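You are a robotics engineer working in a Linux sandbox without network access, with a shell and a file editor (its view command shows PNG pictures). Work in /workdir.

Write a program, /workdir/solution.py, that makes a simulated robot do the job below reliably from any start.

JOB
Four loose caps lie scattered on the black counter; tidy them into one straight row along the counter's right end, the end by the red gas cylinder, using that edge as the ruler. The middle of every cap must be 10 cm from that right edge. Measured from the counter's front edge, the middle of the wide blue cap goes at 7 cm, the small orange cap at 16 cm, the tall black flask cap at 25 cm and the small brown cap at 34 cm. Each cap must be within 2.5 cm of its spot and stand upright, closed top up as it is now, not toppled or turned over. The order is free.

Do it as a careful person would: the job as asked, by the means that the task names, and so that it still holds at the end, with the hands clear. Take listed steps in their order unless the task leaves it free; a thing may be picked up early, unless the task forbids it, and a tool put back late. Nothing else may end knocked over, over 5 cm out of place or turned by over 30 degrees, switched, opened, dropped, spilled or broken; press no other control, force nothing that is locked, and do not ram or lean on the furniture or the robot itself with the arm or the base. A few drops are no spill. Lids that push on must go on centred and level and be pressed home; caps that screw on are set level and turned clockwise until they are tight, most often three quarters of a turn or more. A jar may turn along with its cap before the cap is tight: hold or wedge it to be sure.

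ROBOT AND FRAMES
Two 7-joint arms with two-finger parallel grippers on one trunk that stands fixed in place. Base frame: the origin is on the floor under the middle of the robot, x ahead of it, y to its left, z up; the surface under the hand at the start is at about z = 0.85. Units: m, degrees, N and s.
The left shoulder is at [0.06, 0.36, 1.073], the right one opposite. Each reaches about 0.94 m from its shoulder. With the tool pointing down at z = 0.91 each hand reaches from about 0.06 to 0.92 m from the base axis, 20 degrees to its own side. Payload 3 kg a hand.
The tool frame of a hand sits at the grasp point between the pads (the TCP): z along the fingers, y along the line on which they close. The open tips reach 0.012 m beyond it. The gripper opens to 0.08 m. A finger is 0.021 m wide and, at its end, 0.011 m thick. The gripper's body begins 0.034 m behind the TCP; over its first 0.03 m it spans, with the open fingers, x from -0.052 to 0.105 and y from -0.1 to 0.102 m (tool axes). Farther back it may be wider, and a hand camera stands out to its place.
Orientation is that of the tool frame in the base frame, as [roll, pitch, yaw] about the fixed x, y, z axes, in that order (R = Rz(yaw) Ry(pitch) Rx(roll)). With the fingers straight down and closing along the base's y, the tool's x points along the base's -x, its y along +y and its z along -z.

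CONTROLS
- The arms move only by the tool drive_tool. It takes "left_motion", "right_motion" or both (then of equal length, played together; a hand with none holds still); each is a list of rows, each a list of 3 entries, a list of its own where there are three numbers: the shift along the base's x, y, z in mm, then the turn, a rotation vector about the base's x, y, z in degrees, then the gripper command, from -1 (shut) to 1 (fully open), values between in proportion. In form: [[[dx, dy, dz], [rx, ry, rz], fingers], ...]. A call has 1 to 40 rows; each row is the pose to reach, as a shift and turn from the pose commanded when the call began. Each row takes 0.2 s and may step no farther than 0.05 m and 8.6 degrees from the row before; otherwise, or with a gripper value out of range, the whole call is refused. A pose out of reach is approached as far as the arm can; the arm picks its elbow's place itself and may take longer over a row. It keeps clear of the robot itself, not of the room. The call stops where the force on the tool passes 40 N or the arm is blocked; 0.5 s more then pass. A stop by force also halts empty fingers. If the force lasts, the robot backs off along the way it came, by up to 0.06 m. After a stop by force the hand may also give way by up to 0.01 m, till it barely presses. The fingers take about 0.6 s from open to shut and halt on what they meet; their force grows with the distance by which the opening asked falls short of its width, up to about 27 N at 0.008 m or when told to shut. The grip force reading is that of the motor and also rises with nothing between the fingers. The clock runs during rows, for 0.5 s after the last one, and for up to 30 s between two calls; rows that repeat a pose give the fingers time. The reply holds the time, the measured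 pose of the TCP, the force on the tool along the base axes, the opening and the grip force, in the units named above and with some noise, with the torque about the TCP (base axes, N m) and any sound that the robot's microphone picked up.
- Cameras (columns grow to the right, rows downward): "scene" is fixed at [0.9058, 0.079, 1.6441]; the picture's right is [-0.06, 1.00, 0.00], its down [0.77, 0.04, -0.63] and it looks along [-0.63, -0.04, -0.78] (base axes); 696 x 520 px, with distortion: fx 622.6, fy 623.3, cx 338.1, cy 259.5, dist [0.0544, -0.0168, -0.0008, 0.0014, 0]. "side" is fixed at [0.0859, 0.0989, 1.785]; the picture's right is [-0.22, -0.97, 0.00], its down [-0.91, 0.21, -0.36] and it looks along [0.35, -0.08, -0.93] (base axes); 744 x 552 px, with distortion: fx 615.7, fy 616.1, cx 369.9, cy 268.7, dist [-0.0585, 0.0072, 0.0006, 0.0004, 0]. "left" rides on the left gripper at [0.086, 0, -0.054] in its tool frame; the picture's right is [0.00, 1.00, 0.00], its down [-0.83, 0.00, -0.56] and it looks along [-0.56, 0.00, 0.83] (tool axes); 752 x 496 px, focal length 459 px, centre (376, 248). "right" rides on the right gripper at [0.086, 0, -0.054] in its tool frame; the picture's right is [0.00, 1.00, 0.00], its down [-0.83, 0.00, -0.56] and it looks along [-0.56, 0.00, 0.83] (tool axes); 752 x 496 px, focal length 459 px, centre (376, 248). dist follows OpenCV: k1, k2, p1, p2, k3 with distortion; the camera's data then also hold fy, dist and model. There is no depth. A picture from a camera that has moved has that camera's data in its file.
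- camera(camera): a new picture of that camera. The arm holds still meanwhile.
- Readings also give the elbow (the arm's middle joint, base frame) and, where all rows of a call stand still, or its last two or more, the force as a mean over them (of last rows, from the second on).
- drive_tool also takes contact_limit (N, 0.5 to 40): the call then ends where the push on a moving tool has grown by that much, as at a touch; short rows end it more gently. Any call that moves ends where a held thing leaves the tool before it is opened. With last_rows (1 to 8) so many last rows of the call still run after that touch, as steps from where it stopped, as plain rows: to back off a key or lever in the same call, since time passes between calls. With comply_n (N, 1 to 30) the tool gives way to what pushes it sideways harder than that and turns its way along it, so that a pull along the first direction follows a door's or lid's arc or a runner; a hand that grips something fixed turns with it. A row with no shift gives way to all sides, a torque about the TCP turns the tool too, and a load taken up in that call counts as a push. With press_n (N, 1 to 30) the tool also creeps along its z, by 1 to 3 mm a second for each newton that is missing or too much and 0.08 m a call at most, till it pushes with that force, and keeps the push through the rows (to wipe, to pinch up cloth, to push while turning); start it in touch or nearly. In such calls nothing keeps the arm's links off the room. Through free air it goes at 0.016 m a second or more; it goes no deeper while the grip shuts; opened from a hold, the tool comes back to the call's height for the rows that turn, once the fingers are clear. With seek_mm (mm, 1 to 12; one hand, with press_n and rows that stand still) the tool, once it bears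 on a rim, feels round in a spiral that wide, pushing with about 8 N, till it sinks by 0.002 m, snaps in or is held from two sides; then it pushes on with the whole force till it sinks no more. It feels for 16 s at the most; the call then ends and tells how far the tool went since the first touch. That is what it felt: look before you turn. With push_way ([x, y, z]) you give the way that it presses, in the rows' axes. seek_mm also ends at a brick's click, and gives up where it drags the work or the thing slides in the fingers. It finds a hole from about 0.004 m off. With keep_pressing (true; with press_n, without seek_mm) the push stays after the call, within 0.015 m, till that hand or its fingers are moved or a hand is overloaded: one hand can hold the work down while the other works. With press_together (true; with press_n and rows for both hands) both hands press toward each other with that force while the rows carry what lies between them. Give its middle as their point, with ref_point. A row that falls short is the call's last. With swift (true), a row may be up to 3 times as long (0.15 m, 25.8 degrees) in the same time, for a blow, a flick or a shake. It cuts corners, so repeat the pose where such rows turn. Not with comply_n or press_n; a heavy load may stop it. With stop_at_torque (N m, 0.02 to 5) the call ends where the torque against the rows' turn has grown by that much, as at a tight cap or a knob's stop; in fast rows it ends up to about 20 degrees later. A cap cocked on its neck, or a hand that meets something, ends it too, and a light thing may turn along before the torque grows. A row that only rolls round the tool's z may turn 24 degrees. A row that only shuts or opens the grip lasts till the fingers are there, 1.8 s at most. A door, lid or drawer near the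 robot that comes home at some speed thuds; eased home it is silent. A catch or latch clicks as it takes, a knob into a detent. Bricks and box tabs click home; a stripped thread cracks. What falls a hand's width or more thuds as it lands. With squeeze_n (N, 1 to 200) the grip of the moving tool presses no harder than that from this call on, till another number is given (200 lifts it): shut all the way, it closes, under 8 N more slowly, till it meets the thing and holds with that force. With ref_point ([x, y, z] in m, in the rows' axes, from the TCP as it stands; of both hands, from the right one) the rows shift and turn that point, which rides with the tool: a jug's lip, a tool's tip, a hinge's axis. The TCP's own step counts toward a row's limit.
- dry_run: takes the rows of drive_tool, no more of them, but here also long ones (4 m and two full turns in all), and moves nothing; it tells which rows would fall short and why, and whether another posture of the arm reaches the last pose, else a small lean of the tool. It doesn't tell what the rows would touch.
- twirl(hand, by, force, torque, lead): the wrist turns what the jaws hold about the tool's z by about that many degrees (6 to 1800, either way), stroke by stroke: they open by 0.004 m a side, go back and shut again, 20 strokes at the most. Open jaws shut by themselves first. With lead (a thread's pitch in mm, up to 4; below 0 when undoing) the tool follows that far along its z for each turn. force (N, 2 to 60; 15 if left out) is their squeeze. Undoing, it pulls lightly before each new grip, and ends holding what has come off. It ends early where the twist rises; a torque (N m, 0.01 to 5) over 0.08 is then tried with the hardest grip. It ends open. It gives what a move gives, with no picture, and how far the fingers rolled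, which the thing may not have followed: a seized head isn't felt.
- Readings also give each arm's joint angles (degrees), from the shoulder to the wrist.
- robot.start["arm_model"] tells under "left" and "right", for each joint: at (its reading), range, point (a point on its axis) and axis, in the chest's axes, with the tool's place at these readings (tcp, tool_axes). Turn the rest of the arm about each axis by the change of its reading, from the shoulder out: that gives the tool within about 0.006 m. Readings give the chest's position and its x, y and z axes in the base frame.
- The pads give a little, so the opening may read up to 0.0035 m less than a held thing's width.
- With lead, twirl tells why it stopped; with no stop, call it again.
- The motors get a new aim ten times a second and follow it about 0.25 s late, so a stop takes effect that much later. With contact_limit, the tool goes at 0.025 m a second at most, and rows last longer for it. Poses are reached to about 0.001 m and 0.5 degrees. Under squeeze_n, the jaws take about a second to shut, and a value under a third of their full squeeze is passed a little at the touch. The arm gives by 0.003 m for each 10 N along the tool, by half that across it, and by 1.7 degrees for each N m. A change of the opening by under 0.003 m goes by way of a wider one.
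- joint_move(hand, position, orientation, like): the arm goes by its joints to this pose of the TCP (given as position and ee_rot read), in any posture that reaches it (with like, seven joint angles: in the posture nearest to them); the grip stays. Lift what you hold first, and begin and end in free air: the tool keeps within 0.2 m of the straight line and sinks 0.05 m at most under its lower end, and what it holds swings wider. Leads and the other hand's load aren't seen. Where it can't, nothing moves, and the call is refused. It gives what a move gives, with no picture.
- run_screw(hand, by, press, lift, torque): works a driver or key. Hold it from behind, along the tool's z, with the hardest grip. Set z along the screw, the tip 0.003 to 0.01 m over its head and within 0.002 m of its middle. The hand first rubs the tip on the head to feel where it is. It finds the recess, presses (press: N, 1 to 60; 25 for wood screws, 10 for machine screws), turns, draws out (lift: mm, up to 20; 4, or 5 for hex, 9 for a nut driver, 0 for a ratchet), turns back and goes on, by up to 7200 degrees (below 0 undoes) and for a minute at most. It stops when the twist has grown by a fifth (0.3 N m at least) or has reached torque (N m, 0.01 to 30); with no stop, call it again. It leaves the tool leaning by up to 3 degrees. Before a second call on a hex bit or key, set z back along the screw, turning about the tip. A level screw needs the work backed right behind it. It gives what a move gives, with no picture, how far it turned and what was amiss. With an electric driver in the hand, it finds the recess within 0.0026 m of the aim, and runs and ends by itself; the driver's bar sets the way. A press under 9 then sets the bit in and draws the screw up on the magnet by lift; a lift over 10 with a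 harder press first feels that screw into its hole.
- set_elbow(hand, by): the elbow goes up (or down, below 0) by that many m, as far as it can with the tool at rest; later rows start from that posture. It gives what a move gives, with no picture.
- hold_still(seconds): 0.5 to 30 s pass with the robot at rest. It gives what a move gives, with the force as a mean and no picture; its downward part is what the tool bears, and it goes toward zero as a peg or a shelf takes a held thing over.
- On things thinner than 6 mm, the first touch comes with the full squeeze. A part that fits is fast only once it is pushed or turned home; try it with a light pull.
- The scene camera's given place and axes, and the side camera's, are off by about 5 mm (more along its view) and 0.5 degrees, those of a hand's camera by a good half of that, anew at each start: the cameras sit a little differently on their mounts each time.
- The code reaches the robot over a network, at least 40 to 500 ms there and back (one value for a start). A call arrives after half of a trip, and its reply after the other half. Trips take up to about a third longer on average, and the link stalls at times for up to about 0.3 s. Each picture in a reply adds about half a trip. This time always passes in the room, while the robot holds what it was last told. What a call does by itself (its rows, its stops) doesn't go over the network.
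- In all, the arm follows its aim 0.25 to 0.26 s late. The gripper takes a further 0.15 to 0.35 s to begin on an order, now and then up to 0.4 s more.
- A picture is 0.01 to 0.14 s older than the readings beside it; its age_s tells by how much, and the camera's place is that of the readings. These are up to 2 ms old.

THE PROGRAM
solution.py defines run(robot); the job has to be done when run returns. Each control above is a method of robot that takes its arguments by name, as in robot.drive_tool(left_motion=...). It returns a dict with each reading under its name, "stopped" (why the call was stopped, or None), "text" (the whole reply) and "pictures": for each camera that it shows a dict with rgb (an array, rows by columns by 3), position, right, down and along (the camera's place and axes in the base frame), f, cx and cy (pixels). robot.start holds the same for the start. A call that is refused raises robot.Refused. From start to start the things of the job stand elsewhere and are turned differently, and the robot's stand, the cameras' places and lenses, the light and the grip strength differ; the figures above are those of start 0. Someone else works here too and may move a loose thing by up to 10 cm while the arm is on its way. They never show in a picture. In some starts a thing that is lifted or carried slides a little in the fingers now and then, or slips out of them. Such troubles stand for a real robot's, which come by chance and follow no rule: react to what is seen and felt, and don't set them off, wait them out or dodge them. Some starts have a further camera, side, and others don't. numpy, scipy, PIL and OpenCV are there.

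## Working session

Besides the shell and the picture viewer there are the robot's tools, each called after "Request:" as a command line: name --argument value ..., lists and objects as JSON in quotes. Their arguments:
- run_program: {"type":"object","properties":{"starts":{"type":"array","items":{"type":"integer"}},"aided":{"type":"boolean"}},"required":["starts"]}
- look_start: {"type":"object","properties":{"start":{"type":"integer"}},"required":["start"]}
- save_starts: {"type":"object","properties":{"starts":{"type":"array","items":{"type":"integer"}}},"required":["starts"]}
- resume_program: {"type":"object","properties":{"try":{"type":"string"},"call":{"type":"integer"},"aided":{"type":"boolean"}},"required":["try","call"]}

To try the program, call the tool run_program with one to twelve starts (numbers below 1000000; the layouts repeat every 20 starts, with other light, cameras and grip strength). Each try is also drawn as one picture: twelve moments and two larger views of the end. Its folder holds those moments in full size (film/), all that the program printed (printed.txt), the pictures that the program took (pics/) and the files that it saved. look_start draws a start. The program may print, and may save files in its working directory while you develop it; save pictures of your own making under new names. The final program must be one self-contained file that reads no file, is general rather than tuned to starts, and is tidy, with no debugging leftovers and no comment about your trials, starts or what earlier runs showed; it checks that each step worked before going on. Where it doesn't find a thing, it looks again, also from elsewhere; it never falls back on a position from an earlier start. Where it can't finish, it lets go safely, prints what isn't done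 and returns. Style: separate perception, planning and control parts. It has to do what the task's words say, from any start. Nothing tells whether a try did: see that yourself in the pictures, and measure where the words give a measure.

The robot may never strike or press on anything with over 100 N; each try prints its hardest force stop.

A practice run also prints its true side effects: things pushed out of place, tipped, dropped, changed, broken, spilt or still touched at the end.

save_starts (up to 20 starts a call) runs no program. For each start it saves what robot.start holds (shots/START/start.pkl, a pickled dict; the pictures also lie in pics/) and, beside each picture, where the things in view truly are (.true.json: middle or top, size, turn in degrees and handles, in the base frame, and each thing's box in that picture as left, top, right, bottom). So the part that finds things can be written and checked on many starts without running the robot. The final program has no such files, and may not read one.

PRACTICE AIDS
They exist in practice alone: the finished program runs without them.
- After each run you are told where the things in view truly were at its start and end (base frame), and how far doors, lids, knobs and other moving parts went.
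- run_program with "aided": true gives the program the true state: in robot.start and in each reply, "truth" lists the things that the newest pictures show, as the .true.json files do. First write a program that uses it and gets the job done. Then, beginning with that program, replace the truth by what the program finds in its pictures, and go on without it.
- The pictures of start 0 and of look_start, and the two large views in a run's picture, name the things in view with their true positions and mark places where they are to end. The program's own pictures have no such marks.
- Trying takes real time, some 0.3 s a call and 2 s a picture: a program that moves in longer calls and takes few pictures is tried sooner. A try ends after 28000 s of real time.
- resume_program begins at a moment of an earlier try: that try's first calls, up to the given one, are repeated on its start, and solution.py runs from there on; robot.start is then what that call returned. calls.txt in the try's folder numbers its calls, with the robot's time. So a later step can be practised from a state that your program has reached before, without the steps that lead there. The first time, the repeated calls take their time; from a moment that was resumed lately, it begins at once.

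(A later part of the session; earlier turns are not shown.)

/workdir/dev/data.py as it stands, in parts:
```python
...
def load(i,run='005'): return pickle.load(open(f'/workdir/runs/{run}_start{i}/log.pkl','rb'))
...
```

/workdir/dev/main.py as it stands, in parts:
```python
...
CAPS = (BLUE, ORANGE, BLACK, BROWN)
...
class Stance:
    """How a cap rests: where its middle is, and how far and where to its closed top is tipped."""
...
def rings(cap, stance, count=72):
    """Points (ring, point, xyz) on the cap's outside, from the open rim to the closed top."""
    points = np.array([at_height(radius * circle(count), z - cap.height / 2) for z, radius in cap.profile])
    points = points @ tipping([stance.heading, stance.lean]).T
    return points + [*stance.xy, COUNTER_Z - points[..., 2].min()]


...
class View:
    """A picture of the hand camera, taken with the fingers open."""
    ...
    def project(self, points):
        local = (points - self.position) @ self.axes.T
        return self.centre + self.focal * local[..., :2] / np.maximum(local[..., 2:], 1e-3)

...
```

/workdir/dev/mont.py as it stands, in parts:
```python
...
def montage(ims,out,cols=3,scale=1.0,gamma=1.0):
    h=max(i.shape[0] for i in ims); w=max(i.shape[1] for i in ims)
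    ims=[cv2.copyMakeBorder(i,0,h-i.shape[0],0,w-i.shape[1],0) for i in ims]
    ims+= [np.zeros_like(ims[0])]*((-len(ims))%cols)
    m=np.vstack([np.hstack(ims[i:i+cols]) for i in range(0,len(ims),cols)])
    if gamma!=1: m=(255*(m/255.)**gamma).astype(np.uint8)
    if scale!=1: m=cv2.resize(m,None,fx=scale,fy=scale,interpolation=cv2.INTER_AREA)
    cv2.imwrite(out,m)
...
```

```bash
cd /workdir && sed -n 420,800p dev/main.py
```

```text
    pixels = [view.project(at_height(s.xy, z)) for _, view, z, s in marks]

    def residuals(x):
        mount, places = x[:6], x[6:].reshape(-1, 2)
        errors = [mount[:3] / 0.003, mount[3:] / np.radians(0.3)]
        for (k, view, z, _), px in zip(marks, pixels):
            view.set_mount(mount)
            errors.append((view.project(at_height(places[k], z)) - px) / 0.5)
        return np.concatenate(errors)

    start = np.concatenate([np.zeros(6)] + [merged_place(group) for group in groups.values()])
    return least_squares(residuals, start, loss="soft_l1", x_scale=1e-3).x[:6]


# ======================================================================================
# Planning
# ======================================================================================

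LEVEL_TILTS = [(tilt, tilt) for tilt in (0, -12, -25, 16, 32)]  # when taking and when setting down
TIPPING_TILTS = [pair[::way] for pair in ((-40, 50), (-32, 58), (-32, 50)) for way in (1, -1)]
LEAST_CLEARANCE = 0.003
EASY_CLEARANCE = 0.025
CARRY_MARGIN = 0.012


@dataclass
class Obstacle:
    """An upright block or cylinder that stands on the counter."""
    frame: Frame
    top: float
    half_size: tuple = (0, 0)
    radius: float = 0.0

    def gap(self, xy):
        beyond = np.maximum(np.abs(self.frame.to_local(xy)) - self.half_size, 0)
        return np.hypot(beyond[..., 0], beyond[..., 1]) - self.radius


@dataclass
class Move:
    """One cap taken from the first pose to the last, by way of the others and raised by lift."""
    cap: Cap
    poses: np.ndarray
    lift: float
    cost: float

    @property
    def place(self):
        return self.poses[-1, :2]


@dataclass
class Scene:
    counter: Frame
    fixtures: list
    stances: dict = field(default_factory=dict)  # as last seen
    lost: frozenset = frozenset()                # the caps that the latest search didn't find

    def goal(self, cap):
        return self.counter.to_base([cap.from_front, FROM_RIGHT])

    def in_place(self, cap, tolerance=ACCEPTED_ERROR):
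        return (cap not in self.lost and self.stances[cap].lean == UPRIGHT
                and distance(self.stances[cap].xy, self.goal(cap)) < tolerance)

    def to_move(self):
        return [cap for cap in CAPS if cap not in self.lost and not self.in_place(cap)]

    def with_cap_at(self, cap, xy):
        return replace(self, stances={**self.stances, cap: Stance(xy)})

    def obstacles_for(self, cap):
        return self.fixtures + [cap_obstacle(*item) for item in self.stances.items() if item[0] is not cap]


def cap_obstacle(cap, stance):
    frame = Frame(stance.xy, stance.heading)
    if stance.lean == LYING:
        return Obstacle(frame, COUNTER_Z + 2 * cap.radius, half_size=(cap.height / 2, cap.radius))
    return Obstacle(frame, COUNTER_Z + cap.height, radius=cap.radius)


def stove_obstacles(stove):
    def part(local, height, **shape):
        return Obstacle(Frame(stove.to_base(local), stove.yaw), COUNTER_Z + height, **shape)

    parts = [part(STOVE_SIZE / 2, STOVE_HEIGHT + 0.002, half_size=STOVE_SIZE / 2 + 0.003)]
    for across in STOVE_BURNERS:
        parts.append(part([0.173, across], 0.125, radius=0.1))
        parts.append(part([-0.012, across + 0.012], 0.08, half_size=(0.014, 0.024)))
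    return parts


def shoulder_obstacles():
    return [Obstacle(Frame(SHOULDER[:2] * [1, side], 0), SHOULDER[2] + 0.2, radius=0.07) for side in (1, -1)]


def hose_obstacles(points):
    return [Obstacle(Frame(np.array([x, y]), 0), z + 0.003, radius=0.015) for x, y, z in points]


def opening_for(cap):
    return min(MAX_OPENING, 2 * cap.radius + 0.018)


def grip_height(cap, tilt):
    """How high to hold a standing cap, with the finger tips off the counter and the palm off the cap."""
    cos, sin = direction(abs(tilt))
    return max(cap.grip_height, 0.012 * cos + 0.0105 * sin + 0.003, cap.height - (0.031 - cap.radius * sin) / cos)


def carry_lift(cap):
    """Low enough for a cap that slips out to land as it stood, and clear of the finger tips."""
    return max(0.025, cap.height - cap.grip_height + 0.018)


@functools.cache
def hand_points(opening):
    """Points on the outside of the fingers, the gripper, its camera and the wrist (tool frame)."""
    def rectangle(x0, x1, y0, y1, z):
        grid = mesh(*(np.linspace(a, b, int(np.ceil(abs(b - a) / 0.011)) + 1) for a, b in ((x0, x1), (y0, y1))))
        return at_height(np.vstack([grid[0], grid[-1], grid[1:-1, 0], grid[1:-1, -1]]), z)

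    parts = [rectangle(-0.022, 0.022, -0.102, 0.102, -0.034), rectangle(-0.032, 0.032, -0.104, 0.104, -0.085),
             rectangle(-0.053, -0.03, -0.021, 0.021, -0.044), rectangle(-0.053, -0.03, -0.021, 0.021, -0.085),
             rectangle(0.08, 0.095, -0.015, 0.015, -0.047), rectangle(0.069, 0.106, -0.015, 0.015, -0.064),
             rectangle(0.03, 0.07, -0.005, 0.005, -0.075),
             at_height(0.09 * circle(20), -0.11), at_height(0.145 * circle(24), -0.2)]
    for side, (thickness, z) in itertools.product((-1, 1), ((0.012, 0.012), (0.015, -0.008), (0.028, -0.028))):
        parts.append(rectangle(-0.011, 0.011, side * opening / 2, side * (opening / 2 + thickness), z))
    return np.vstack(parts)


def carried(points, poses):
    """Points of the tool frame in the base frame, for each pose."""
    return poses[:, None, :3] + points @ attitude(poses).transpose(0, 2, 1)


def hand_at(poses, opening):
    return carried(hand_points(opening), poses)


def nearby(obstacles, poses):
    reach = 0.27 if poses[:, 4].any() else 0.15
    return [obstacle for obstacle in obstacles if obstacle.gap(poses[:, :2]).min() < reach]


def clearance(points, obstacles):
    """For each set of points (n, m, 3), its least distance from the obstacles."""
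    least = np.full(len(points), np.inf)
    for obstacle in obstacles:
        aside = np.maximum(obstacle.gap(points[..., :2]), 0)
        least = np.minimum(least, np.hypot(aside, np.maximum(points[..., 2] - obstacle.top, 0)).min(1))
    return least


def room_around(cap, xy, obstacles):
    return np.min([obstacle.gap(xy) for obstacle in obstacles], 0) - cap.radius


def tightness(gap):
    return (np.maximum(EASY_CLEARANCE - gap, 0) / 0.01) ** 2


def bearing(xy):
    return np.degrees(np.arctan2(xy[..., 1] - SHOULDER[1], xy[..., 0] - SHOULDER[0]))


def overreach(poses):
    """How much too far from the shoulder these poses would put the wrist."""
    wrist = poses[..., :3] - WRIST_LENGTH * attitude(poses)[..., 2]
    return distance(wrist, SHOULDER) - WRIST_REACH


def within_reach(target):
    """The pose, drawn toward the shoulder at the same height till the arm reaches it."""
    target = target.copy()
    while overreach(target) > 0:
        target[:2] -= 0.005 * direction(bearing(target))
    target[3] = np.clip(target[3], *(bearing(target) + np.array(WRIST_TURN)))
    return target


def interpolate(poses, step, turn):
    """Evenly spread poses along the corners given, at most step m and turn degrees apart."""
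    path = [poses[0]]
    for a, b in zip(poses, poses[1:]):
        count = int(max(distance(a[:3], b[:3]) / step, distance(a[3:], b[3:]) / turn)) + 1
        path.extend(np.linspace(a, b, count + 1)[1:])


def poses_round(xy, height, tilt):
    return np.array([pose(xy, COUNTER_Z + height, yaw, tilt) for yaw in range(-120, 300, 10)])


def grip_costs(cap, poses, obstacles):
    """How awkward each pose is for the open hand; infinite where it doesn't fit or reach."""
    turn = poses[:, 3] - bearing(poses)
    usable = (turn > WRIST_TURN[0]) & (turn < WRIST_TURN[1]) & (overreach(poses) < 0)
    gap = np.zeros(len(poses))
    if usable.any():
        points = hand_at(poses[usable], opening_for(cap))
        gap[usable] = clearance(points, nearby(obstacles, poses)) * (points[0, :, 2].min() > COUNTER_Z + 0.0025)
    return np.where(gap > LEAST_CLEARANCE, tightness(gap) + np.abs(turn) / 600, np.inf)


def grips(cap, stance, end, first, last, obstacles):
    """Poses and their costs to take the cap with the first tilt and set it down with the last.

    The cap turns with the tilt. The end of a lying cap that the hand leans over comes up.
    """
    if stance.lean == LYING:
        below, beside = cap.radius, grip_height(cap, 90 - abs(first))
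        takes = np.array([pose(stance.xy + (beside - cap.height / 2) * direction(toward), COUNTER_Z + below,
                               toward + 180 * (first < 0), first)
                          for toward in stance.heading % 360 + 180 * np.arange(-4, 3)])
        wrong_end = first * direction(takes[:, 3]) @ direction(stance.heading) < 0
    else:
        below, beside = grip_height(cap, first), cap.radius
        takes, wrong_end = poses_round(stance.xy, below, first), False
    take_cost = grip_costs(cap, takes, obstacles) + 12 * wrong_end
    puts = poses_round(end, direction(abs(last - first)) @ [below, beside], last)
    if not np.isfinite(take_cost).any():
        return takes, take_cost, puts, np.zeros(len(puts))
    put_cost = grip_costs(cap, puts, obstacles)
    if stance.lean == UPSIDE_DOWN:  # leave room for the second quarter turn
        put_cost += grip_costs(cap, poses_round(end, cap.radius, first), obstacles)
    return takes, take_cost, puts, put_cost


def grip_pairs(cap, stance, end, obstacles, count):
    """The best clearly different pairs of poses to carry an upright cap, or to tip a fallen one."""
    pairs = []
    for first, last in LEVEL_TILTS if stance.lean == UPRIGHT else TIPPING_TILTS:
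        takes, take_cost, puts, put_cost = grips(cap, stance, end, first, last, obstacles)
        tilt_cost = (first / 20) ** 2 if first == last else (90 - abs(last - first)) / 8
        cost = tilt_cost + take_cost[:, None] + put_cost + np.abs(takes[:, None, 3] - puts[:, 3]) / 150
        while np.isfinite(cost).any():
            i, j = np.unravel_index(np.argmin(cost), cost.shape)
            pairs.append((cost[i, j], takes[i], puts[j]))
            cost[np.ix_(np.abs(takes[:, 3] - takes[i, 3]) < 45, np.abs(puts[:, 3] - puts[j, 3]) < 45)] = np.inf
    return sorted(pairs, key=lambda pair: pair[0])[:count]


def routes(scene, cap, start, end, obstacles, count=5):
    """Short ways (cost, bend) for the cap that keep it over bare counter."""
    bends = scene.counter.to_base(mesh(np.arange(0.06, 0.42, 0.025), np.arange(0.06, 0.55, 0.025))).reshape(-1, 2)
    bends = np.vstack([(start + end) / 2, bends])
    share = np.linspace(0, 1, 16)[:, None, None]
    tracks = np.concatenate([start + share * (bends - start), bends + share * (end - bends)])
    room = room_around(cap, tracks, obstacles)
    passes_over = (room < np.minimum(0.004, min(room[0, 0], room[-1, 0]) - 0.001)).any(0)
    cost = 6 * (distance(bends, start) + distance(bends, end)) + tightness(room).mean(0) + 8 * passes_over
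    chosen = []
    for index in np.argsort(cost):
        if all(distance(bends[index], bend) > 0.045 for _, bend in chosen):
            chosen.append((cost[index], bends[index]))
            if len(chosen) == count:
                break
    return chosen


def lift_needed(cap, stance, poses, obstacles):
    """How high the cap must be raised for it and the hand to pass everything on this way."""
    path = interpolate(poses, 0.012, 7)
    held = (rings(cap, stance, 16)[[0, -2]].reshape(-1, 3) - poses[0, :3]) @ attitude(poses[0])
    points = np.concatenate([hand_at(path, 2 * cap.radius), carried(held, path)], 1)
    obstacles = nearby(obstacles, path)
    margin = CARRY_MARGIN
    for end in (0, -1):  # the margin may be no wider than the room at either end
        room = clearance(points[[end]], obstacles)[0]
        margin = np.minimum(margin, 0.7 * room + 0.2 * distance(path[:, :2], path[end, :2]))
    lift = carry_lift(cap)
    for obstacle in obstacles:
        close = np.maximum(obstacle.gap(points[..., :2]), 0) < margin[:, None]
        if close.any():
            lift = max(lift, obstacle.top + CARRY_MARGIN - points[close, 2].min())
    return lift


def moves_to(scene, cap, end, count=3):
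    """Ways to bring the cap to end, best first; none if it or that place is hemmed in."""
    stance, obstacles = scene.stances[cap], scene.obstacles_for(cap)
    if room_around(cap, end, obstacles) < 0.006:
        return []
    ways = routes(scene, cap, stance.xy, end, obstacles)
    moves = []
    for grip_cost, take, put in grip_pairs(cap, stance, end, obstacles, count):
        best = Move(cap, None, 0, np.inf)
        for way_cost, bend in ways:
            if grip_cost + way_cost >= best.cost:
                break
            share = distance(stance.xy, bend) / (distance(stance.xy, bend) + distance(bend, end) + 1e-9)
            poses = np.array([take, np.r_[bend, (take + share * (put - take))[2:]], put])
            lift = lift_needed(cap, stance, poses, obstacles)
            cost = grip_cost + way_cost + 150 * (lift - carry_lift(cap))
            if cost < best.cost:
                best = Move(cap, poses, lift, cost)
        moves.append(best)
    return sorted(moves, key=lambda move: move.cost)


def spare_places(scene, cap, count=3):
    """Roomy places, off the row and near the cap, at which to set it aside."""
    places = scene.counter.to_base(mesh(np.arange(0.06, 0.4, 0.02), np.arange(0.06, 0.55, 0.02))).reshape(-1, 2)
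    row = [cap_obstacle(other, Stance(scene.goal(other))) for other in CAPS if other is not cap]
    room = room_around(cap, places, scene.obstacles_for(cap) + row)
    away = distance(places, scene.stances[cap].xy)
    merit = np.where((room > 0.012) & (away > 0.04), np.minimum(room, 0.06) - 0.08 * away, -np.inf)
    return spread_out(places, merit, count)


def tipping_places(scene, cap, count=2):
    """Places near a fallen cap, and far from the edges, with room for the slanted hand."""
    places = scene.counter.to_base(mesh(np.arange(0.08, 0.36, 0.02), np.arange(0.08, 0.5, 0.02))).reshape(-1, 2)
    room = room_around(cap, places, scene.obstacles_for(cap))
    away = distance(places, scene.stances[cap].xy)
    return spread_out(places, np.where(room > 0.02, np.minimum(room, 0.08) - 0.1 * away, -np.inf), count)


def spread_out(places, merit, count):
    chosen = []
    while len(chosen) < count and np.isfinite(merit).any():
        chosen.append(places[np.argmax(merit)])
        merit = np.where(distance(places, chosen[-1]) < 0.08, -np.inf, merit)
    return chosen


def best_move(scene, cap):
    """The best move that takes an upright cap home or a fallen one a quarter turn on, if any."""
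    places = [scene.goal(cap)] if scene.stances[cap].lean == UPRIGHT else tipping_places(scene, cap)
    moves = [move for place in places for move in moves_to(scene, cap, place)]
    return min(moves, key=lambda move: move.cost, default=None)


def ranked_orders(scene):
    """(cost of finishing the row, move to begin with) for each cap that can be moved, best first."""
    stuck_cost = 30  # for each cap that no straight sequence of moves gets home

    @functools.cache
    def ranking(done):
        state = functools.reduce(lambda state, cap: state.with_cap_at(cap, scene.goal(cap)), done, scene)
        moves = filter(None, (best_move(state, cap) for cap in state.to_move()))
        options = [(move.cost + ranking(done | {move.cap})[0][0], move) for move in moves]
        return sorted(options, key=lambda option: option[0]) or [(stuck_cost * len(state.to_move()), None)]

    return ranking(frozenset())


def next_steps(scene):
    """Steps (cap, place) to take now, best first. A cap goes aside only if that clearly helps."""
    options = list(ranked_orders(scene))
    direct_cost = options[0][0]
    if direct_cost > 4 * len(scene.to_move()) + 5:
        standing = [cap for cap in CAPS if cap not in scene.lost and scene.stances[cap].lean == UPRIGHT]
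        asides = [move for cap in standing for place in spare_places(scene, cap)
                  for move in moves_to(scene, cap, place)[:1]]
        for move in asides:
            cost = 3 + move.cost + ranked_orders(scene.with_cap_at(move.cap, move.place))[0][0]
            if cost < direct_cost:
                options.append((cost, move))
    return [(move.cap, move.place) for _, move in sorted(options, key=lambda option: option[0]) if move]


def viewpoints(area):
    """Hand poses that show the area behind and left of this corner from different sides."""
    stands = ((0.13, 0.25, 0.37, 0, 15), (0.22, 0.17, 0.35, 90, 10), (0.27, 0.22, 0.35, 180, 10),
              (0.07, 0.05, 0.37, 0, 18), (0.08, 0.42, 0.32, 30, 12), (0.26, 0.12, 0.30, 0, 22),
              (0.12, 0.40, 0.30, 100, 10), (0.10, 0.10, 0.28, -60, 15))
    return [within_reach(pose(area.to_base([back, left]), COUNTER_Z + up, area.yaw + yaw, tilt))
            for back, left, up, yaw, tilt in stands]


# ======================================================================================
# Control
# ======================================================================================

class Arm:
    """The right arm. It keeps the commanded pose, since rows are given relative to that."""
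```

```bash
cd /workdir && sed -n 800,1100p dev/main.py
```

```text
    def __init__(self, robot):
        self.robot = robot
        self.reading = robot.start
        self.opening = MAX_OPENING
        self.pose = np.zeros(5)
        self._adopt_measured_pose()

    @property
    def position(self):
        return np.array(self.reading["right_position"])

    @property
    def width(self):
        return self.reading["right_grip_width"]

    def park_left_arm(self):
        shift = (LEFT_HAND_REST - self.reading["left_position"]) * 1000
        shares = self._eased(np.linalg.norm(shift) / 45)
        rows = [[(share * shift).tolist(), [0, 0, 0], 1] for share in shares]
        self.reading = self.robot.drive_tool(left_motion=rows)
        if distance(self.reading["left_position"], LEFT_HAND_REST) > 0.08:
            raise Failure("the left arm didn't get out of the way")

    def raise_elbow(self):
        self.reading = self.robot.set_elbow(hand="right", by=0.3)

    def can_follow(self, poses):
        path = interpolate([self.pose, *poses], 0.3, 60)[1:]
        return "fall short" not in self.robot.dry_run(right_motion=self._rows(path))["text"]

    def move(self, target, speed=0.2):
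        """Go straight to the pose, starting and ending softly. False if stopped or short of it."""
        steps = max(distance(target[:3], self.pose[:3]) / (0.2 * speed), distance(target[3:], self.pose[3:]) / 7.5)
        path = self.pose + self._eased(steps)[:, None] * (target - self.pose)
        path = np.vstack([path, target])
        for part in np.array_split(path, np.ceil(len(path) / 22)):
            if not self._drive(part):
                return False
        if distance(self.position, target[:3]) > 0.01:
            self._adopt_measured_pose()
            return False
        return True

    def move_to_height(self, z, speed=0.1):
        return self.move(np.r_[self.pose[:2], z, self.pose[3:]], speed)

    def lower_to(self, z, force, slow_for):
        """Sink to z, slowest at the end, unless something is touched. Gives the height left to go."""
        for _ in range(2):  # a touch on the way counts only if it is felt twice
            top, slow_from = self.pose[2], min(self.pose[2], z + slow_for)
            if top < z + 0.0025:
                break
            heights = np.r_[np.linspace(top, slow_from, int((top - slow_from) / 0.005) + 2)[1:],
                            np.linspace(slow_from, z, int((slow_from - z) / 0.0015) + 2)[1:]]
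            for part in np.array_split(heights, np.ceil(len(heights) / 40)):
                if not self._drive([np.r_[self.pose[:2], z_row, self.pose[3:]] for z_row in part], contact_limit=force):
                    break
        return self.pose[2] - z

    def settle_at(self, target):
        """Take out what is left of the sideways error after a move."""
        self.wait()
        error = target[:2] - self.position[:2]
        if 0.0008 < np.linalg.norm(error) < 0.006:
            self._drive([np.r_[self.pose[:2] + error, self.pose[2:]]] * 2)

    def set_opening(self, opening):
        self.opening = opening
        self._drive([self.pose])

    def grip(self):
        """Shut on a thing, then ask for little less than its width, so that the fingers
        don't snap shut and flick it over if it slips. Gives the width."""
        self.set_opening(0)
        self.set_opening(max(self.width - SQUEEZE, 0))
        return self.width

    @property
    def holds_something(self):
        return self.width > self.opening + SQUEEZE / 4

    def wait(self, seconds=0.5):
        self.reading = self.robot.hold_still(seconds=seconds)

    def picture(self):
        self.wait()
        return self.robot.camera(camera="right")["pictures"]["right"]

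    @staticmethod
    def _eased(steps):
        count = int(steps * 1.35) + 2
        share = np.arange(1, count + 1) / count
        return share - 0.35 * np.sin(2 * np.pi * share) / (2 * np.pi)

    def _rows(self, path):
        fingers = 2 * self.opening / MAX_OPENING - 1
        path = np.asarray(path)
        turns = Rotation.from_matrix(attitude(path) @ self._commanded_attitude.T).as_rotvec(degrees=True)
        beyond_half_turn = turns[:, 2] * (path[:, 3] - self.pose[3]) < -90 ** 2
        turns[beyond_half_turn] *= 1 - 360 / np.linalg.norm(turns[beyond_half_turn], axis=1, keepdims=True)
        shifts = (path[:, :3] - self.pose[:3]) * 1000
        return [[shift.tolist(), turn.tolist(), fingers] for shift, turn in zip(shifts, turns)]

    def _drive(self, path, **options):
        self.reading = self.robot.drive_tool(right_motion=self._rows(path), **options)
        if self.reading["stopped"]:
            self._adopt_measured_pose()
            return False
        self.pose = np.array(path[-1])
        self._commanded_attitude = attitude(self.pose)
        return True

    def _adopt_measured_pose(self):
        tool = Rotation.from_euler("xyz", self.reading["right_ee_rot"], degrees=True).as_matrix()
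        yaw, tilt, _ = Rotation.from_matrix(tool * [-1, 1, -1]).as_euler("ZYX", degrees=True)
        middle = bearing(self.position) + np.mean(WRIST_TURN)
        self.pose = pose(self.position, self.position[2], middle + (yaw - middle + 180) % 360 - 180, tilt)
        self._commanded_attitude = tool


class Job:
    MAX_ROUNDS = 24

    def __init__(self, robot):
        self.arm = Arm(robot)
        self.mount = np.zeros(6)
        self.scene = None
        self.holding = None  # the cap in the fingers, and the hand's height at which it stands
        self.failures = Counter()

    def do(self):
        self.arm.park_left_arm()
        self.survey()
        for _ in range(self.MAX_ROUNDS):
            if not self.scene.misplaced():
                return
            self.transfer(*self.choose_step())
            self.locate_caps()
        raise Failure("too many attempts")

    # --- looking ---

    def travel(self, target):
        """Go to a pose above the things, rising clear of them first."""
        arm = self.arm
        if arm.pose[2] < TRAVEL_Z - 0.002 and not arm.move_to_height(TRAVEL_Z):
            return False
        arm.opening = MAX_OPENING
        return arm.move(target)

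    def look_from(self, target):
        self.travel(target)
        return View(self.arm.picture(), self.mount)

    def survey(self):
        """Find the counter, calibrate the camera on the caps, then map what is in the way."""
        in_front = Frame(np.array([0.3, -0.2]), 0.0)
        views, counter, stove = [], None, None
        for target in viewpoints(in_front):
            views.append(self.look_from(target))
            if len(views) >= 5:
                counter = find_counter(views)
                stove = counter and find_stove(views, counter)
                if stove:
                    break
        else:
            raise Failure("the counter's corner or the stove wasn't found")
        seen = [sight_caps(view, counter) for view in views]
        groups = {cap: agreeing([s for sightings in seen for s in sightings[cap]]) for cap in CAPS}
        self.mount = calibrate_mount(groups)
        for view in views:
            view.set_mount(self.mount)
        counter = find_counter(views) or counter
        stove = find_stove(views, counter) or stove
        self.scene = Scene(counter, stove_obstacles(stove),
                           {cap: merged_place(group) for cap, group in groups.items() if group})
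        self.locate_caps()
        self.scene.fixtures += hose_obstacles(find_hose(views, counter, stove, self.scene.places))

    def locate_caps(self):
        """Look from one side after another till all four caps are seen standing."""
        expected, self.scene.places = self.scene.places, {}
        sightings = {cap: [] for cap in CAPS}
        for target in viewpoints(self.scene.counter):
            for cap, found in sight_caps(self.look_from(target), self.scene.counter).items():
                sightings[cap] += found
                group = agreeing(sightings[cap], expected.get(cap))
                if group:
                    self.scene.places[cap] = merged_place(group)
            if len(self.scene.places) == len(CAPS):
                return
        raise Failure("not every cap was seen standing on the counter")

    def look_closely(self, cap, yaw):
        """Measure the cap from just above. False if it or another one isn't where it was."""
        places = self.scene.places
        view = self.look_from(within_reach(pose(places[cap], TRAVEL_Z, yaw)))
        seen = {other: agreeing(found, places[other])
                for other, found in sight_caps(view, self.scene.counter).items()}
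        seen = {other: merged_place(group) for other, group in seen.items() if group}
        unmoved = cap in seen and all(distance(xy, places[other]) < 0.008 for other, xy in seen.items())
        if cap in seen:
            places[cap] = seen[cap]
        return unmoved

    # --- moving a cap ---

    def choose_move(self):
        """The best move within reach; after a failed try, another grip and then another cap."""
        steps = sorted(next_steps(self.scene), key=lambda step: self.failures[step[0]] // 3)
        for cap, place in steps:
            moves = moves_to(self.scene, cap, place, count=6)
            first = self.failures[cap] % sum(move.cost < moves[0].cost + 3 for move in moves)
            for move in moves[first:] + moves[:first]:
                above = np.r_[move.poses[0, :2], TRAVEL_Z, move.poses[0, 3:]]
                if self.arm.can_follow([above, *move.poses]):
                    return move
        return None

    def attempt(self, move):
        """Try the move once, ending with the hand empty. Gives what went wrong, if anything."""
        cap, planned = move.cap, self.scene.stances[move.cap]
        if not self.look_closely(cap, move.poses[0, 3]):
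            self.failures[cap] += 1
            return "or a neighbour isn't as expected"
        move.poses[0, :2] += self.scene.stances[cap].xy - planned.xy
        if not self.take(cap, move.poses[0]):
            self.failures[cap] += 1
            problem = "wasn't gripped"
        else:
            problem = self.carry(move)
        self.let_go()
        return problem

    def take(self, cap, grip):
        arm = self.arm
        arm.opening = opening_for(cap)
        if not arm.move(np.r_[grip[:2], HOVER_Z, grip[3:]], 0.1):
            return False
        arm.settle_at(grip)
        if arm.lower_to(grip[2], force=6, slow_for=0.005) > 0.004:
            return False
        self.holding = cap, grip[2]
        return -0.01 < arm.grip() - 2 * cap.radius < 0.003

    def carry(self, move):
        """Carry the gripped cap along and stand it on the counter. Gives what went wrong, if anything."""
        arm, raised = self.arm, move.poses + [0, 0, move.lift, 0, 0]
        if not self.follow(raised):
            return "slipped or was stopped on the way"
        self.holding = move.cap, move.poses[-1, 2]
        if self.set_down() > 0.012:
            self.holding = move.cap, move.poses[0, 2]
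            self.follow(raised[::-1])
            return "met something at its new place"
        self.scene = self.scene.with_cap_at(move.cap, move.place)
        self.release()
        return None

    def follow(self, poses):
        width = self.arm.width
        return all(self.arm.move(target, 0.08) and self.arm.width > width - 0.003 for target in poses)

    def set_down(self):
        """Lower the held cap till it touches. Gives how much higher than expected that was."""
        return self.arm.lower_to(self.holding[1] - 0.0005, force=4, slow_for=0.012)

    def release(self):
        self.arm.set_opening(opening_for(self.holding[0]))
        self.holding = None

    def let_go(self):
        """Set down gently whatever is held, open, and rise straight up."""
        if self.holding:
            if self.arm.holds_something:
                self.set_down()
            self.release()
        if self.arm.pose[2] < TRAVEL_Z:
            self.arm.move_to_height(TRAVEL_Z)

    def report(self):
        for cap in self.scene.misplaced(ALLOWED_ERROR) if self.scene else CAPS:
            print(f"not done: the {cap.name} cap isn't known to stand at its place")


def run(robot):
    job = Job(robot)
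    try:
        job.do()
        print("done: all four caps stand in the row")
    except (Failure, robot.Refused) as problem:
        print(f"stopped: {problem}")
        job.let_go()
        job.report()
```

```bash
cd /workdir && cat dev/wrap.py dev/data.py dev/tper.py dev/tplan.py dev/crops.py dev/mont.py dev/exp_tip.py dev/hand.py
```

```text
# ---- development logging ----
import time as _time
_run = run
class _Proxy:
    def __init__(s, robot):
        s._r = robot; s.start = robot.start; s.Refused = robot.Refused; s.f = open('trace.txt', 'w'); s.job = None
    def log(s, *a): print(*a, file=s.f, flush=True)
    def __getattr__(s, name):
        def call(**k):
            r = getattr(s._r, name)(**k)
            if 'right_position' in r:
                m = k.get('right_motion')
                s.log(name, len(m) if m else '', {a: b for a, b in k.items() if 'motion' not in a}, r['time_s'], r['right_position'], r['right_ee_rot'], 'w', r['right_grip_width'], 'F', r['right_force'], 'j', r['right_joint angles'], (r['stopped'] or '')[:90])
            else: s.log(name, r['text'][:200])
            if name == 'camera' and 'truth' in r:
                s.log('  truth', [(t['centre'], t['size'][2], t['tilt']) for t in r['truth'] if t['name'] in ('lid', 'flask cup')])
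            return r
        return call
def run(robot):
    p = _Proxy(robot); np.set_printoptions(precision=4, suppress=True, linewidth=250)
    def hook(cls, name, show):
        f = getattr(cls, '_orig_' + name, None) or getattr(cls, name); setattr(cls, '_orig_' + name, f)
        def g(self, *a, **k):
            t = _time.process_time(); r = f(self, *a, **k); p.log('#', name, '%.1fs' % (_time.process_time() - t), show(self, a, r)); return r
        setattr(cls, name, g)
    pl = lambda j: {c.name: xy for c, xy in j.scene.places.items()}
    hook(Job, 'survey', lambda j, a, r: (j.mount * 1e3, j.scene.counter, j.scene.fixtures[0].frame, len(j.scene.fixtures)))
    hook(Job, 'locate_caps', lambda j, a, r: pl(j))
    hook(Job, 'look_closely', lambda j, a, r: (a[0].name, r, j.scene.places.get(a[0])))
    hook(Job, 'choose_step', lambda j, a, r: (r[0].cap.name, r[0].poses.round(3).tolist(), r[0].lift, r[0].cost) if r else r)
    hook(Arm, 'move', lambda j, a, r: (r, a[0], 'err mm', ((j.position - a[0][:3]) * 1e3).round(1)))
    hook(Arm, 'settle_at', lambda j, a, r: ((j.position - a[0][:3])[:2] * 1e3).round(1))
    if 'PREPARE' in globals(): PREPARE(p)
    _run(p)
import pickle,numpy as np
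def load(i,run='005'): return pickle.load(open(f'/workdir/runs/{run}_start{i}/log.pkl','rb'))
def truths(L):
    """per picture: name -> xy of standing caps (tracked by continuity)"""
    first=[t for e in L[:4] for t in e['truth']]
    O=np.array([t for t in first if t['name']=='right counter end'][0]['top'][:2])-[.2,.13]
    cur={'brown':O+[.2,.19],'blue':O+[.09,.21],'black':O+[.07,.33],'orange':O+[.08,.44]}
    out=[]
    for e in L:
        seen={}
        for t in e['truth']:
            if t['name']=='flask cup': n='black'
            elif t['name']=='lid':
                xy=np.array(t['centre'][:2])
                if max(t['size'])>.05: n='blue'
                else:
                    d={k:np.linalg.norm(cur[k]-xy) for k in('brown','orange')}
                    n=min(d,key=d.get)
                    if d[n]>.002 and e['tag'].split()[-1] in d: n=e['tag'].split()[-1]
            else: continue
            cur[n]=np.array(t['centre'][:2])
            if t['foot_top_z'][0]<.8515: seen[n]=cur[n]
        out.append(seen)
    return O,out
import sys,time; sys.path.insert(0,'dev')
from main import *
import data
np.set_printoptions(precision=1,suppress=True,linewidth=200)
for i in map(int,sys.argv[1:]):
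    L=data.load(i); O,T=data.truths(L)
    t=time.time()
    views=[View(e['pic'],np.zeros(6)) for e in L[:4]]
    counter=find_counter(views); stove=counter and find_stove(views,counter)
    seen=[sight_caps(v,counter) for v in views]
    groups={cap:agreeing([s for ss in seen for s in ss[cap]]) for cap in CAPS}
    mount=calibrate_mount(groups)
    for v in views: v.set_mount(mount)
    counter=find_counter(views); stove=find_stove(views,counter)
    places={c:merged_place(g) for c,g in groups.items() if g}
    hose=find_hose(views,counter,stove,places)
    print(i,'counter',(counter.origin-O)*1e3,counter.yaw,'stove',(stove.origin-O)*1e3,stove.yaw,'mount',mount*1e3,[len(g) for g in groups.values()],'%.1fs'%(time.time()-t))
    H=np.array(hose); print('  hose',len(H),((H[:,:2]-O).min(0)*1e3,(H[:,:2]-O).max(0)*1e3,H[:,2].max()) if len(H) else '')
    errs=[];miss=[]
    for e,tr in zip(L,T):
        v=View(e['pic'],mount); s=sight_caps(v,counter)
        for c in CAPS:
            g=agreeing(s[c])
            if g:
                p=merged_place(g)
                if c.name in tr:
                    d=np.linalg.norm(p-tr[c.name])*1e3; errs.append(d)
                    if d>2.5: print('  off',e['tag'],c.name,round(d,1),round(g[0].match,2))
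                else: print('  extra',e['tag'],c.name,(p-O)*1e3,round(g[0].match,2))
            elif c.name in tr and v.sees(at_height(tr[c.name]+c.radius*circle(8),.86)).all(): miss.append((e['tag'],c.name,[round(x.match,2) for x in s[c]]))
    print('  n',len(errs),'mean %.2f max %.2f'%(np.mean(errs),max(errs)),'miss',miss)
import sys,time; sys.path.insert(0,'dev')
from main import *
np.set_printoptions(precision=3,suppress=True,linewidth=200)
def scene(o=(.3,-.2)):
    c=Frame(np.array(o),0.); st=Frame(c.to_base([.187,.28]),-2.)
    return Scene(c,stove_obstacles(st)+hose_obstacles([(*c.to_base([.46,v]),.89) for v in np.arange(0,.28,.02)]),{k:Stance(c.to_base(v)) for k,v in {BROWN:[.2,.19],BLUE:[.09,.21],BLACK:[.07,.33],ORANGE:[.08,.44]}.items()})
def after(st,m):
    d=m.poses[-1,4]-m.poses[0,4]
    if d==0: return Stance(m.place)
    ax=tipping([st.heading,st.lean])[:,2]; ax=attitude(m.poses[-1])@attitude(m.poses[0]).T@ax
    if abs(ax[2])>.7: return Stance(m.place,0 if ax[2]>0 else 180)
    return Stance(m.place,90,np.degrees(np.arctan2(ax[1],ax[0])))
def play(s,verbose=True):
    n=0;out=[]
    while s.to_move() and n<10:
        t=time.time(); st=next_steps(s)
        if not st: return None
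        cap,pl=st[0]; m=moves_to(s,cap,pl,6)[0]; n+=1
        g=clearance(hand_at(m.poses[[0,-1]],opening_for(cap)),s.obstacles_for(cap))
        out.append((cap.name,round(m.lift,3),round(g.min(),3),m.poses[0,4]))
        if verbose: print(cap.name,s.stances[cap].lean,s.counter.to_local(m.poses[:,:2]).ravel(),'z',m.poses[[0,-1],2]-.85,m.poses[:,3],m.poses[[0,-1],4],'lift %.3f cost %.1f'%(m.lift,m.cost),g,'%.1fs'%(time.time()-t))
        s=replace(s,stances={**s.stances,cap:after(s.stances[cap],m)})
    return out if not s.to_move() else None
if __name__=='__main__':
    for o in((.25,-.15),(.35,-.25)): play(scene(o)); print()
    for cap,loc,lean,h in((ORANGE,[.115,.265],90,129),(BLACK,[.16,.2],90,40),(ORANGE,[.115,.265],180,0),(BLUE,[.07,.13],180,0),(BLACK,[.16,.2],180,40)):
        s=scene()
        for c in CAPS:
            if c is not ORANGE: s=s.with_cap_at(c,s.goal(c))
        s.stances[cap]=Stance(s.counter.to_base(loc),lean,h); play(s); print()
import sys,pickle; sys.path.insert(0,'dev')
from main import *
from mont import montage
def crops(path,keep=lambda e:True,size=150):
    out=[]
    for i,e in enumerate(pickle.load(open(path,'rb'))):
        if not keep(e): continue
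        cap={c.name:c for c in CAPS}[e['cap']]; xy,lean,h=e['stances'][cap.name]
        v=View(e['pic'],np.zeros(6)); px=v.project(rings(cap,Stance(xy,lean,h)).reshape(-1,3))
        c=(px.max(0)+px.min(0))/2; r=np.ptp(px,axis=0).max()*.7
        M=np.array([[size/2/r,0,size/2-c[0]*size/2/r],[0,size/2/r,size/2-c[1]*size/2/r]])
        im=cv2.warpAffine(e['pic']['rgb'][...,::-1].copy(),M,(size,size),flags=cv2.INTER_CUBIC)
        cv2.putText(im,f"{i} {e['tag']} {lean}",(2,12),0,.4,(255,255,255),1); out.append(im)
    return out
if __name__=='__main__':
    montage([c for p in sys.argv[1:] for c in crops(p,size=180)],'/tmp/m.png',8,1,.7)
import sys,cv2,numpy as np
def montage(ims,out,cols=3,scale=1.0,gamma=1.0):
    h=max(i.shape[0] for i in ims); w=max(i.shape[1] for i in ims)
    ims=[cv2.copyMakeBorder(i,0,h-i.shape[0],0,w-i.shape[1],0) for i in ims]
    ims+= [np.zeros_like(ims[0])]*((-len(ims))%cols)
    m=np.vstack([np.hstack(ims[i:i+cols]) for i in range(0,len(ims),cols)])
    if gamma!=1: m=(255*(m/255.)**gamma).astype(np.uint8)
    if scale!=1: m=cv2.resize(m,None,fx=scale,fy=scale,interpolation=cv2.INTER_AREA)
    cv2.imwrite(out,m)
if __name__=='__main__':
    montage([cv2.imread(f) for f in sys.argv[5:]],sys.argv[1],int(sys.argv[2]),float(sys.argv[3]),float(sys.argv[4]))

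# ---- experiment: tip caps over and back with the truth, saving pictures ----
import pickle
def run(robot):
    job=Job(robot); arm=job.arm; arm.park_left_arm(); log=open('log.txt','w'); data=[]
    np.set_printoptions(precision=3,suppress=True,linewidth=200)
    P=lambda *a: print(*a,file=log,flush=True)
    O=np.array([t for t in robot.start['truth'] if t['name']=='right counter end'][0]['top'][:2])-[.2,.13]
    c=Frame(O,0.); st=Frame(c.to_base([.187,.28]),-2.)
    job.scene=Scene(c,shoulder_obstacles()+stove_obstacles(st)+hose_obstacles([(*c.to_base([.46,v]),.89) for v in np.arange(0,.28,.02)]),{k:Stance(c.to_base(v)) for k,v in {BROWN:[.2,.19],BLUE:[.09,.21],BLACK:[.07,.33],ORANGE:[.08,.44]}.items()})
    rng=np.random.default_rng(int(robot.start['right_position'][0]*1e4))
    def shot(target,tag,cap):
        job.travel(np.r_[target[:2],max(target[2],TRAVEL_Z),target[3:]])
        if target[2]<TRAVEL_Z: arm.move(target,.1)
        arm.wait(); r=robot.camera(camera='right'); s=job.scene.stances[cap]
        T=[t for t in r['truth'] if t['name'] in('lid','flask cup') and abs(max(t['size'])-2*cap.radius)<.003 and distance(t['centre'][:2],s.xy)<.07]
        t=min(T,key=lambda t:distance(t['centre'][:2],s.xy)) if T else None
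        if t:
            job.scene.stances[cap]=Stance(np.array(t['centre'][:2]),round(t['tilt']/90)*90,s.heading)
        data.append(dict(pic=r['pictures']['right'],tag=tag,cap=cap.name,O=O,truth=t,stances={k.name:(v.xy,v.lean,v.heading) for k,v in job.scene.stances.items()}))
        return t
    def shots(cap,full):
        V=viewpoints(c)
        t=shot(V[0],'view0',cap); P('  truth',t,'predicted heading',job.scene.stances[cap].heading)
        if full:
            shot(V[1],'view1',cap); shot(V[2],'view2',cap)
        s=job.scene.stances[cap]
        for k in range(2 if s.lean==LYING else 1):
            yaw=(s.heading+180*k+60)%360-60 if s.lean==LYING else rng.uniform(-20,200)
            shot(within_reach(pose(s.xy,HOVER_Z,yaw)),'close',cap)
        arm.move_to_height(TRAVEL_Z)
    def do(cap,stance,places):
        job.travel(viewpoints(c)[0]); j0=arm.reading['right_joint angles']; t0=arm.reading['time_s']; arm.raise_elbow(); P('  elbow',j0,arm.reading['right_joint angles'],arm.reading['time_s']-t0,arm.position-arm.pose[:3],arm.reading['stopped'])
        sc=replace(job.scene,stances={**job.scene.stances,cap:stance})
        moves=sorted([m for p in places for m in moves_to(sc,cap,p,6)],key=lambda m:m.cost)
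        for m in moves:
            above=np.r_[m.poses[0,:2],TRAVEL_Z,m.poses[0,3:]]
            if arm.can_follow([above,*m.poses]): break
            P('  unreachable',m.poses[[0,-1]].ravel(),robot.dry_run(right_motion=arm._rows(interpolate([arm.pose,above,*m.poses],.3,60)[1:]))['text'][:200])
        else: P('no move',cap.name); return False
        real=job.scene.stances[cap]
        P(cap.name,real.lean,m.poses[[0,-1]].ravel(),'lift',m.lift,'cost',m.cost)
        job.travel(above); ok=job.take(cap,m.poses[0]); P('  take',ok,arm.width,arm.reading['right_gripper_force'],arm.position-m.poses[0,:3],arm.reading['right_joint angles'],arm.reading['stopped'])
        pr=job.carry(m) if ok else 'nogrip'; P('  carry',pr,arm.width,arm.position-m.poses[-1,:3],arm.reading['right_joint angles'],arm.reading['stopped']); at=arm.position[:2]; job.let_go()
        ax=attitude(m.poses[-1])@attitude(m.poses[0]).T@tipping([real.heading,real.lean])[:,2]
        job.scene.stances[cap]=Stance(at,real.lean,np.degrees(np.arctan2(ax[1],ax[0]))) if not pr else replace(real,xy=at)
        return True
    SEQ=[[BLUE,BLACK],[BROWN,ORANGE]][rng.integers(2)]
    for cap in SEQ:
        if cap in(BLACK,ORANGE):
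            do(cap,job.scene.stances[cap],[c.to_base([.18,.09])]); shot(viewpoints(c)[0],'view0',cap)
        for n in range(6):
            s=job.scene.stances[cap]
            if s.lean==UPRIGHT and n>0: break
            fake=replace(s,lean=UPSIDE_DOWN) if s.lean==UPRIGHT else replace(s,heading=s.heading+180) if n==1 else s
            if not do(cap,fake,tipping_places(job.scene,cap)): break
            shots(cap,n<2)
        s=job.scene.stances[cap]
        if s.lean!=UPRIGHT: break
        if cap is SEQ[0]: do(cap,s,[job.scene.goal(cap)]); shot(viewpoints(c)[0],'view0',cap)
    pickle.dump(data,open('data.pkl','wb'))
import pickle,cv2,numpy as np,itertools,sys
sys.path.insert(0,'dev')
from mont import montage
from scipy.spatial.transform import Rotation as Rot
L=pickle.load(open('runs/004_start0/log.pkl','rb'))
boxes=[((-.0105,.0105),(.04,.052),(-.01,.012)),((-.0105,.0105),(-.052,-.04),(-.01,.012)),
((-.013,.013),(.04,.068),(-.034,-.01)),((-.013,.013),(-.068,-.04),(-.034,-.01)),
((-.032,.032),(-.102,.102),(-.1,-.034)),((-.052,-.02),(-.022,.022),(-.085,-.034)),((.067,.105),(-.018,.018),(-.075,-.034))]
ims=[]
for e in L:
    p=e['pic'];im=p['rgb'][:,:,::-1].copy();st=e['state']
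    im=cv2.resize((255*(im/255.)**.7).astype(np.uint8),None,fx=2,fy=2)
    R=Rot.from_euler('xyz',st['right_ee_rot'],degrees=True).as_matrix();t=np.array(st['right_position'])
    def pr(X):
        d=R@X+t-p['position'];z=d@p['along'];return (int(2*(p['cx']+p['f']*(d@p['right'])/z)),int(2*(p['cy']+p['f']*(d@p['down'])/z)))
    for b in boxes:
        C=list(itertools.product(*b))
        for a,c in itertools.combinations(C,2):
            if sum(x!=y for x,y in zip(a,c))==1: cv2.line(im,pr(np.array(a)),pr(np.array(c)),(0,200,0),1)
    ims.append(im[300:,350:1150])
montage(ims,'/tmp/m.png',2)
```

```bash
cd /workdir && cp dev/main_v1.py solution.py && cat > dev/tdata.py <<'EOF'
import sys,pickle,glob; sys.path.insert(0,'dev')
import numpy as np
def entries():
    """toppled-cap pictures with trustworthy labels"""
    for path in sorted(glob.glob('/workdir/runs/01[01]_start*/data.pkl')):
        run=path.split('/')[-2]
        for i,e in enumerate(pickle.load(open(path,'rb'))):
            xy,lean,h=e['stances'][e['cap']]
            t=e['truth']
            if t is None:
                if run=='011_start7' and 5<=i<=12: lean=180
                else: continue
            elif lean==90:
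                c=[t['yaw']+90*k if 'yaw' in t else t['turn']+90*k for k in(-1,1)]
                h=min(c,key=lambda a:abs((a-h+180)%360-180))
            yield dict(id=f'{run}#{i}',pic=e['pic'],tag=e['tag'],cap=e['cap'],O=e['O'],xy=xy,lean=lean,heading=h,sure=t is not None,stances=e['stances'])
if __name__=='__main__':
    e=pickle.load(open('/workdir/runs/011_start2/data.pkl','rb'))[0]; print(e['truth'])
    from collections import Counter
    print(sorted(Counter((e['cap'],e['lean'],e['tag']=='close') for e in entries()).items()))
EOF
python dev/tdata.py
```

```text
{'name': 'lid', 'centre': [0.376, -0.076, 0.883], 'size': [0.066, 0.065, 0.026], 'yaw': -100.0, 'tilt': 90, 'foot_top_z': [0.837, 0.929]}
[(('black', 0, False), 14), (('black', 0, True), 4), (('black', 90, False), 18), (('black', 90, True), 12), (('blue', 0, False), 10), (('blue', 0, True), 5), (('blue', 90, False), 22), (('blue', 90, True), 20), (('blue', 180, False), 14), (('blue', 180, True), 8), (('brown', 0, False), 18), (('brown', 0, True), 5), (('brown', 90, False), 1), (('brown', 90, True), 2), (('brown', 180, False), 6), (('brown', 180, True), 2), (('orange', 0, False), 8), (('orange', 0, True), 4), (('orange', 90, False), 15), (('orange', 90, True), 14), (('orange', 180, False), 12), (('orange', 180, True), 4)]
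```

```bash
cd /workdir && cat > /tmp/c1.py <<'EOF'
import sys; sys.path.insert(0,'dev')
from main import *
from mont import montage
import tdata
def crop(e,size=200):
    cap={c.name:c for c in CAPS}[e['cap']]
    v=View(e['pic'],np.zeros(6)); px=v.project(rings(cap,Stance(e['xy'],e['lean'],e['heading'])).reshape(-1,3))
    c=(px.max(0)+px.min(0))/2; r=np.ptp(px,axis=0).max()*.62
    M=np.array([[size/2/r,0,size/2-c[0]*size/2/r],[0,size/2/r,size/2-c[1]*size/2/r]])
    im=cv2.warpAffine(e['pic']['rgb'][...,::-1].copy(),M,(size,size),flags=cv2.INTER_CUBIC)
    cv2.putText(im,f"{e['id'][9:]} {e['lean']}",(2,12),0,.4,(255,255,255),1); return im
if __name__=='__main__':
    E=[e for e in tdata.entries() if e['tag']=='close']
    montage([crop(e) for e in sorted(E,key=lambda e:(e['cap'],e['lean'])) if e['lean']!=90],'/tmp/m1.png',8,1,.7)
    montage([crop(e,190) for e in sorted(E,key=lambda e:(e['cap'],e['lean'])) if e['lean']==90],'/tmp/m2.png',8,1,.7)
EOF
python /tmp/c1.py
```

```text
(no output)
```

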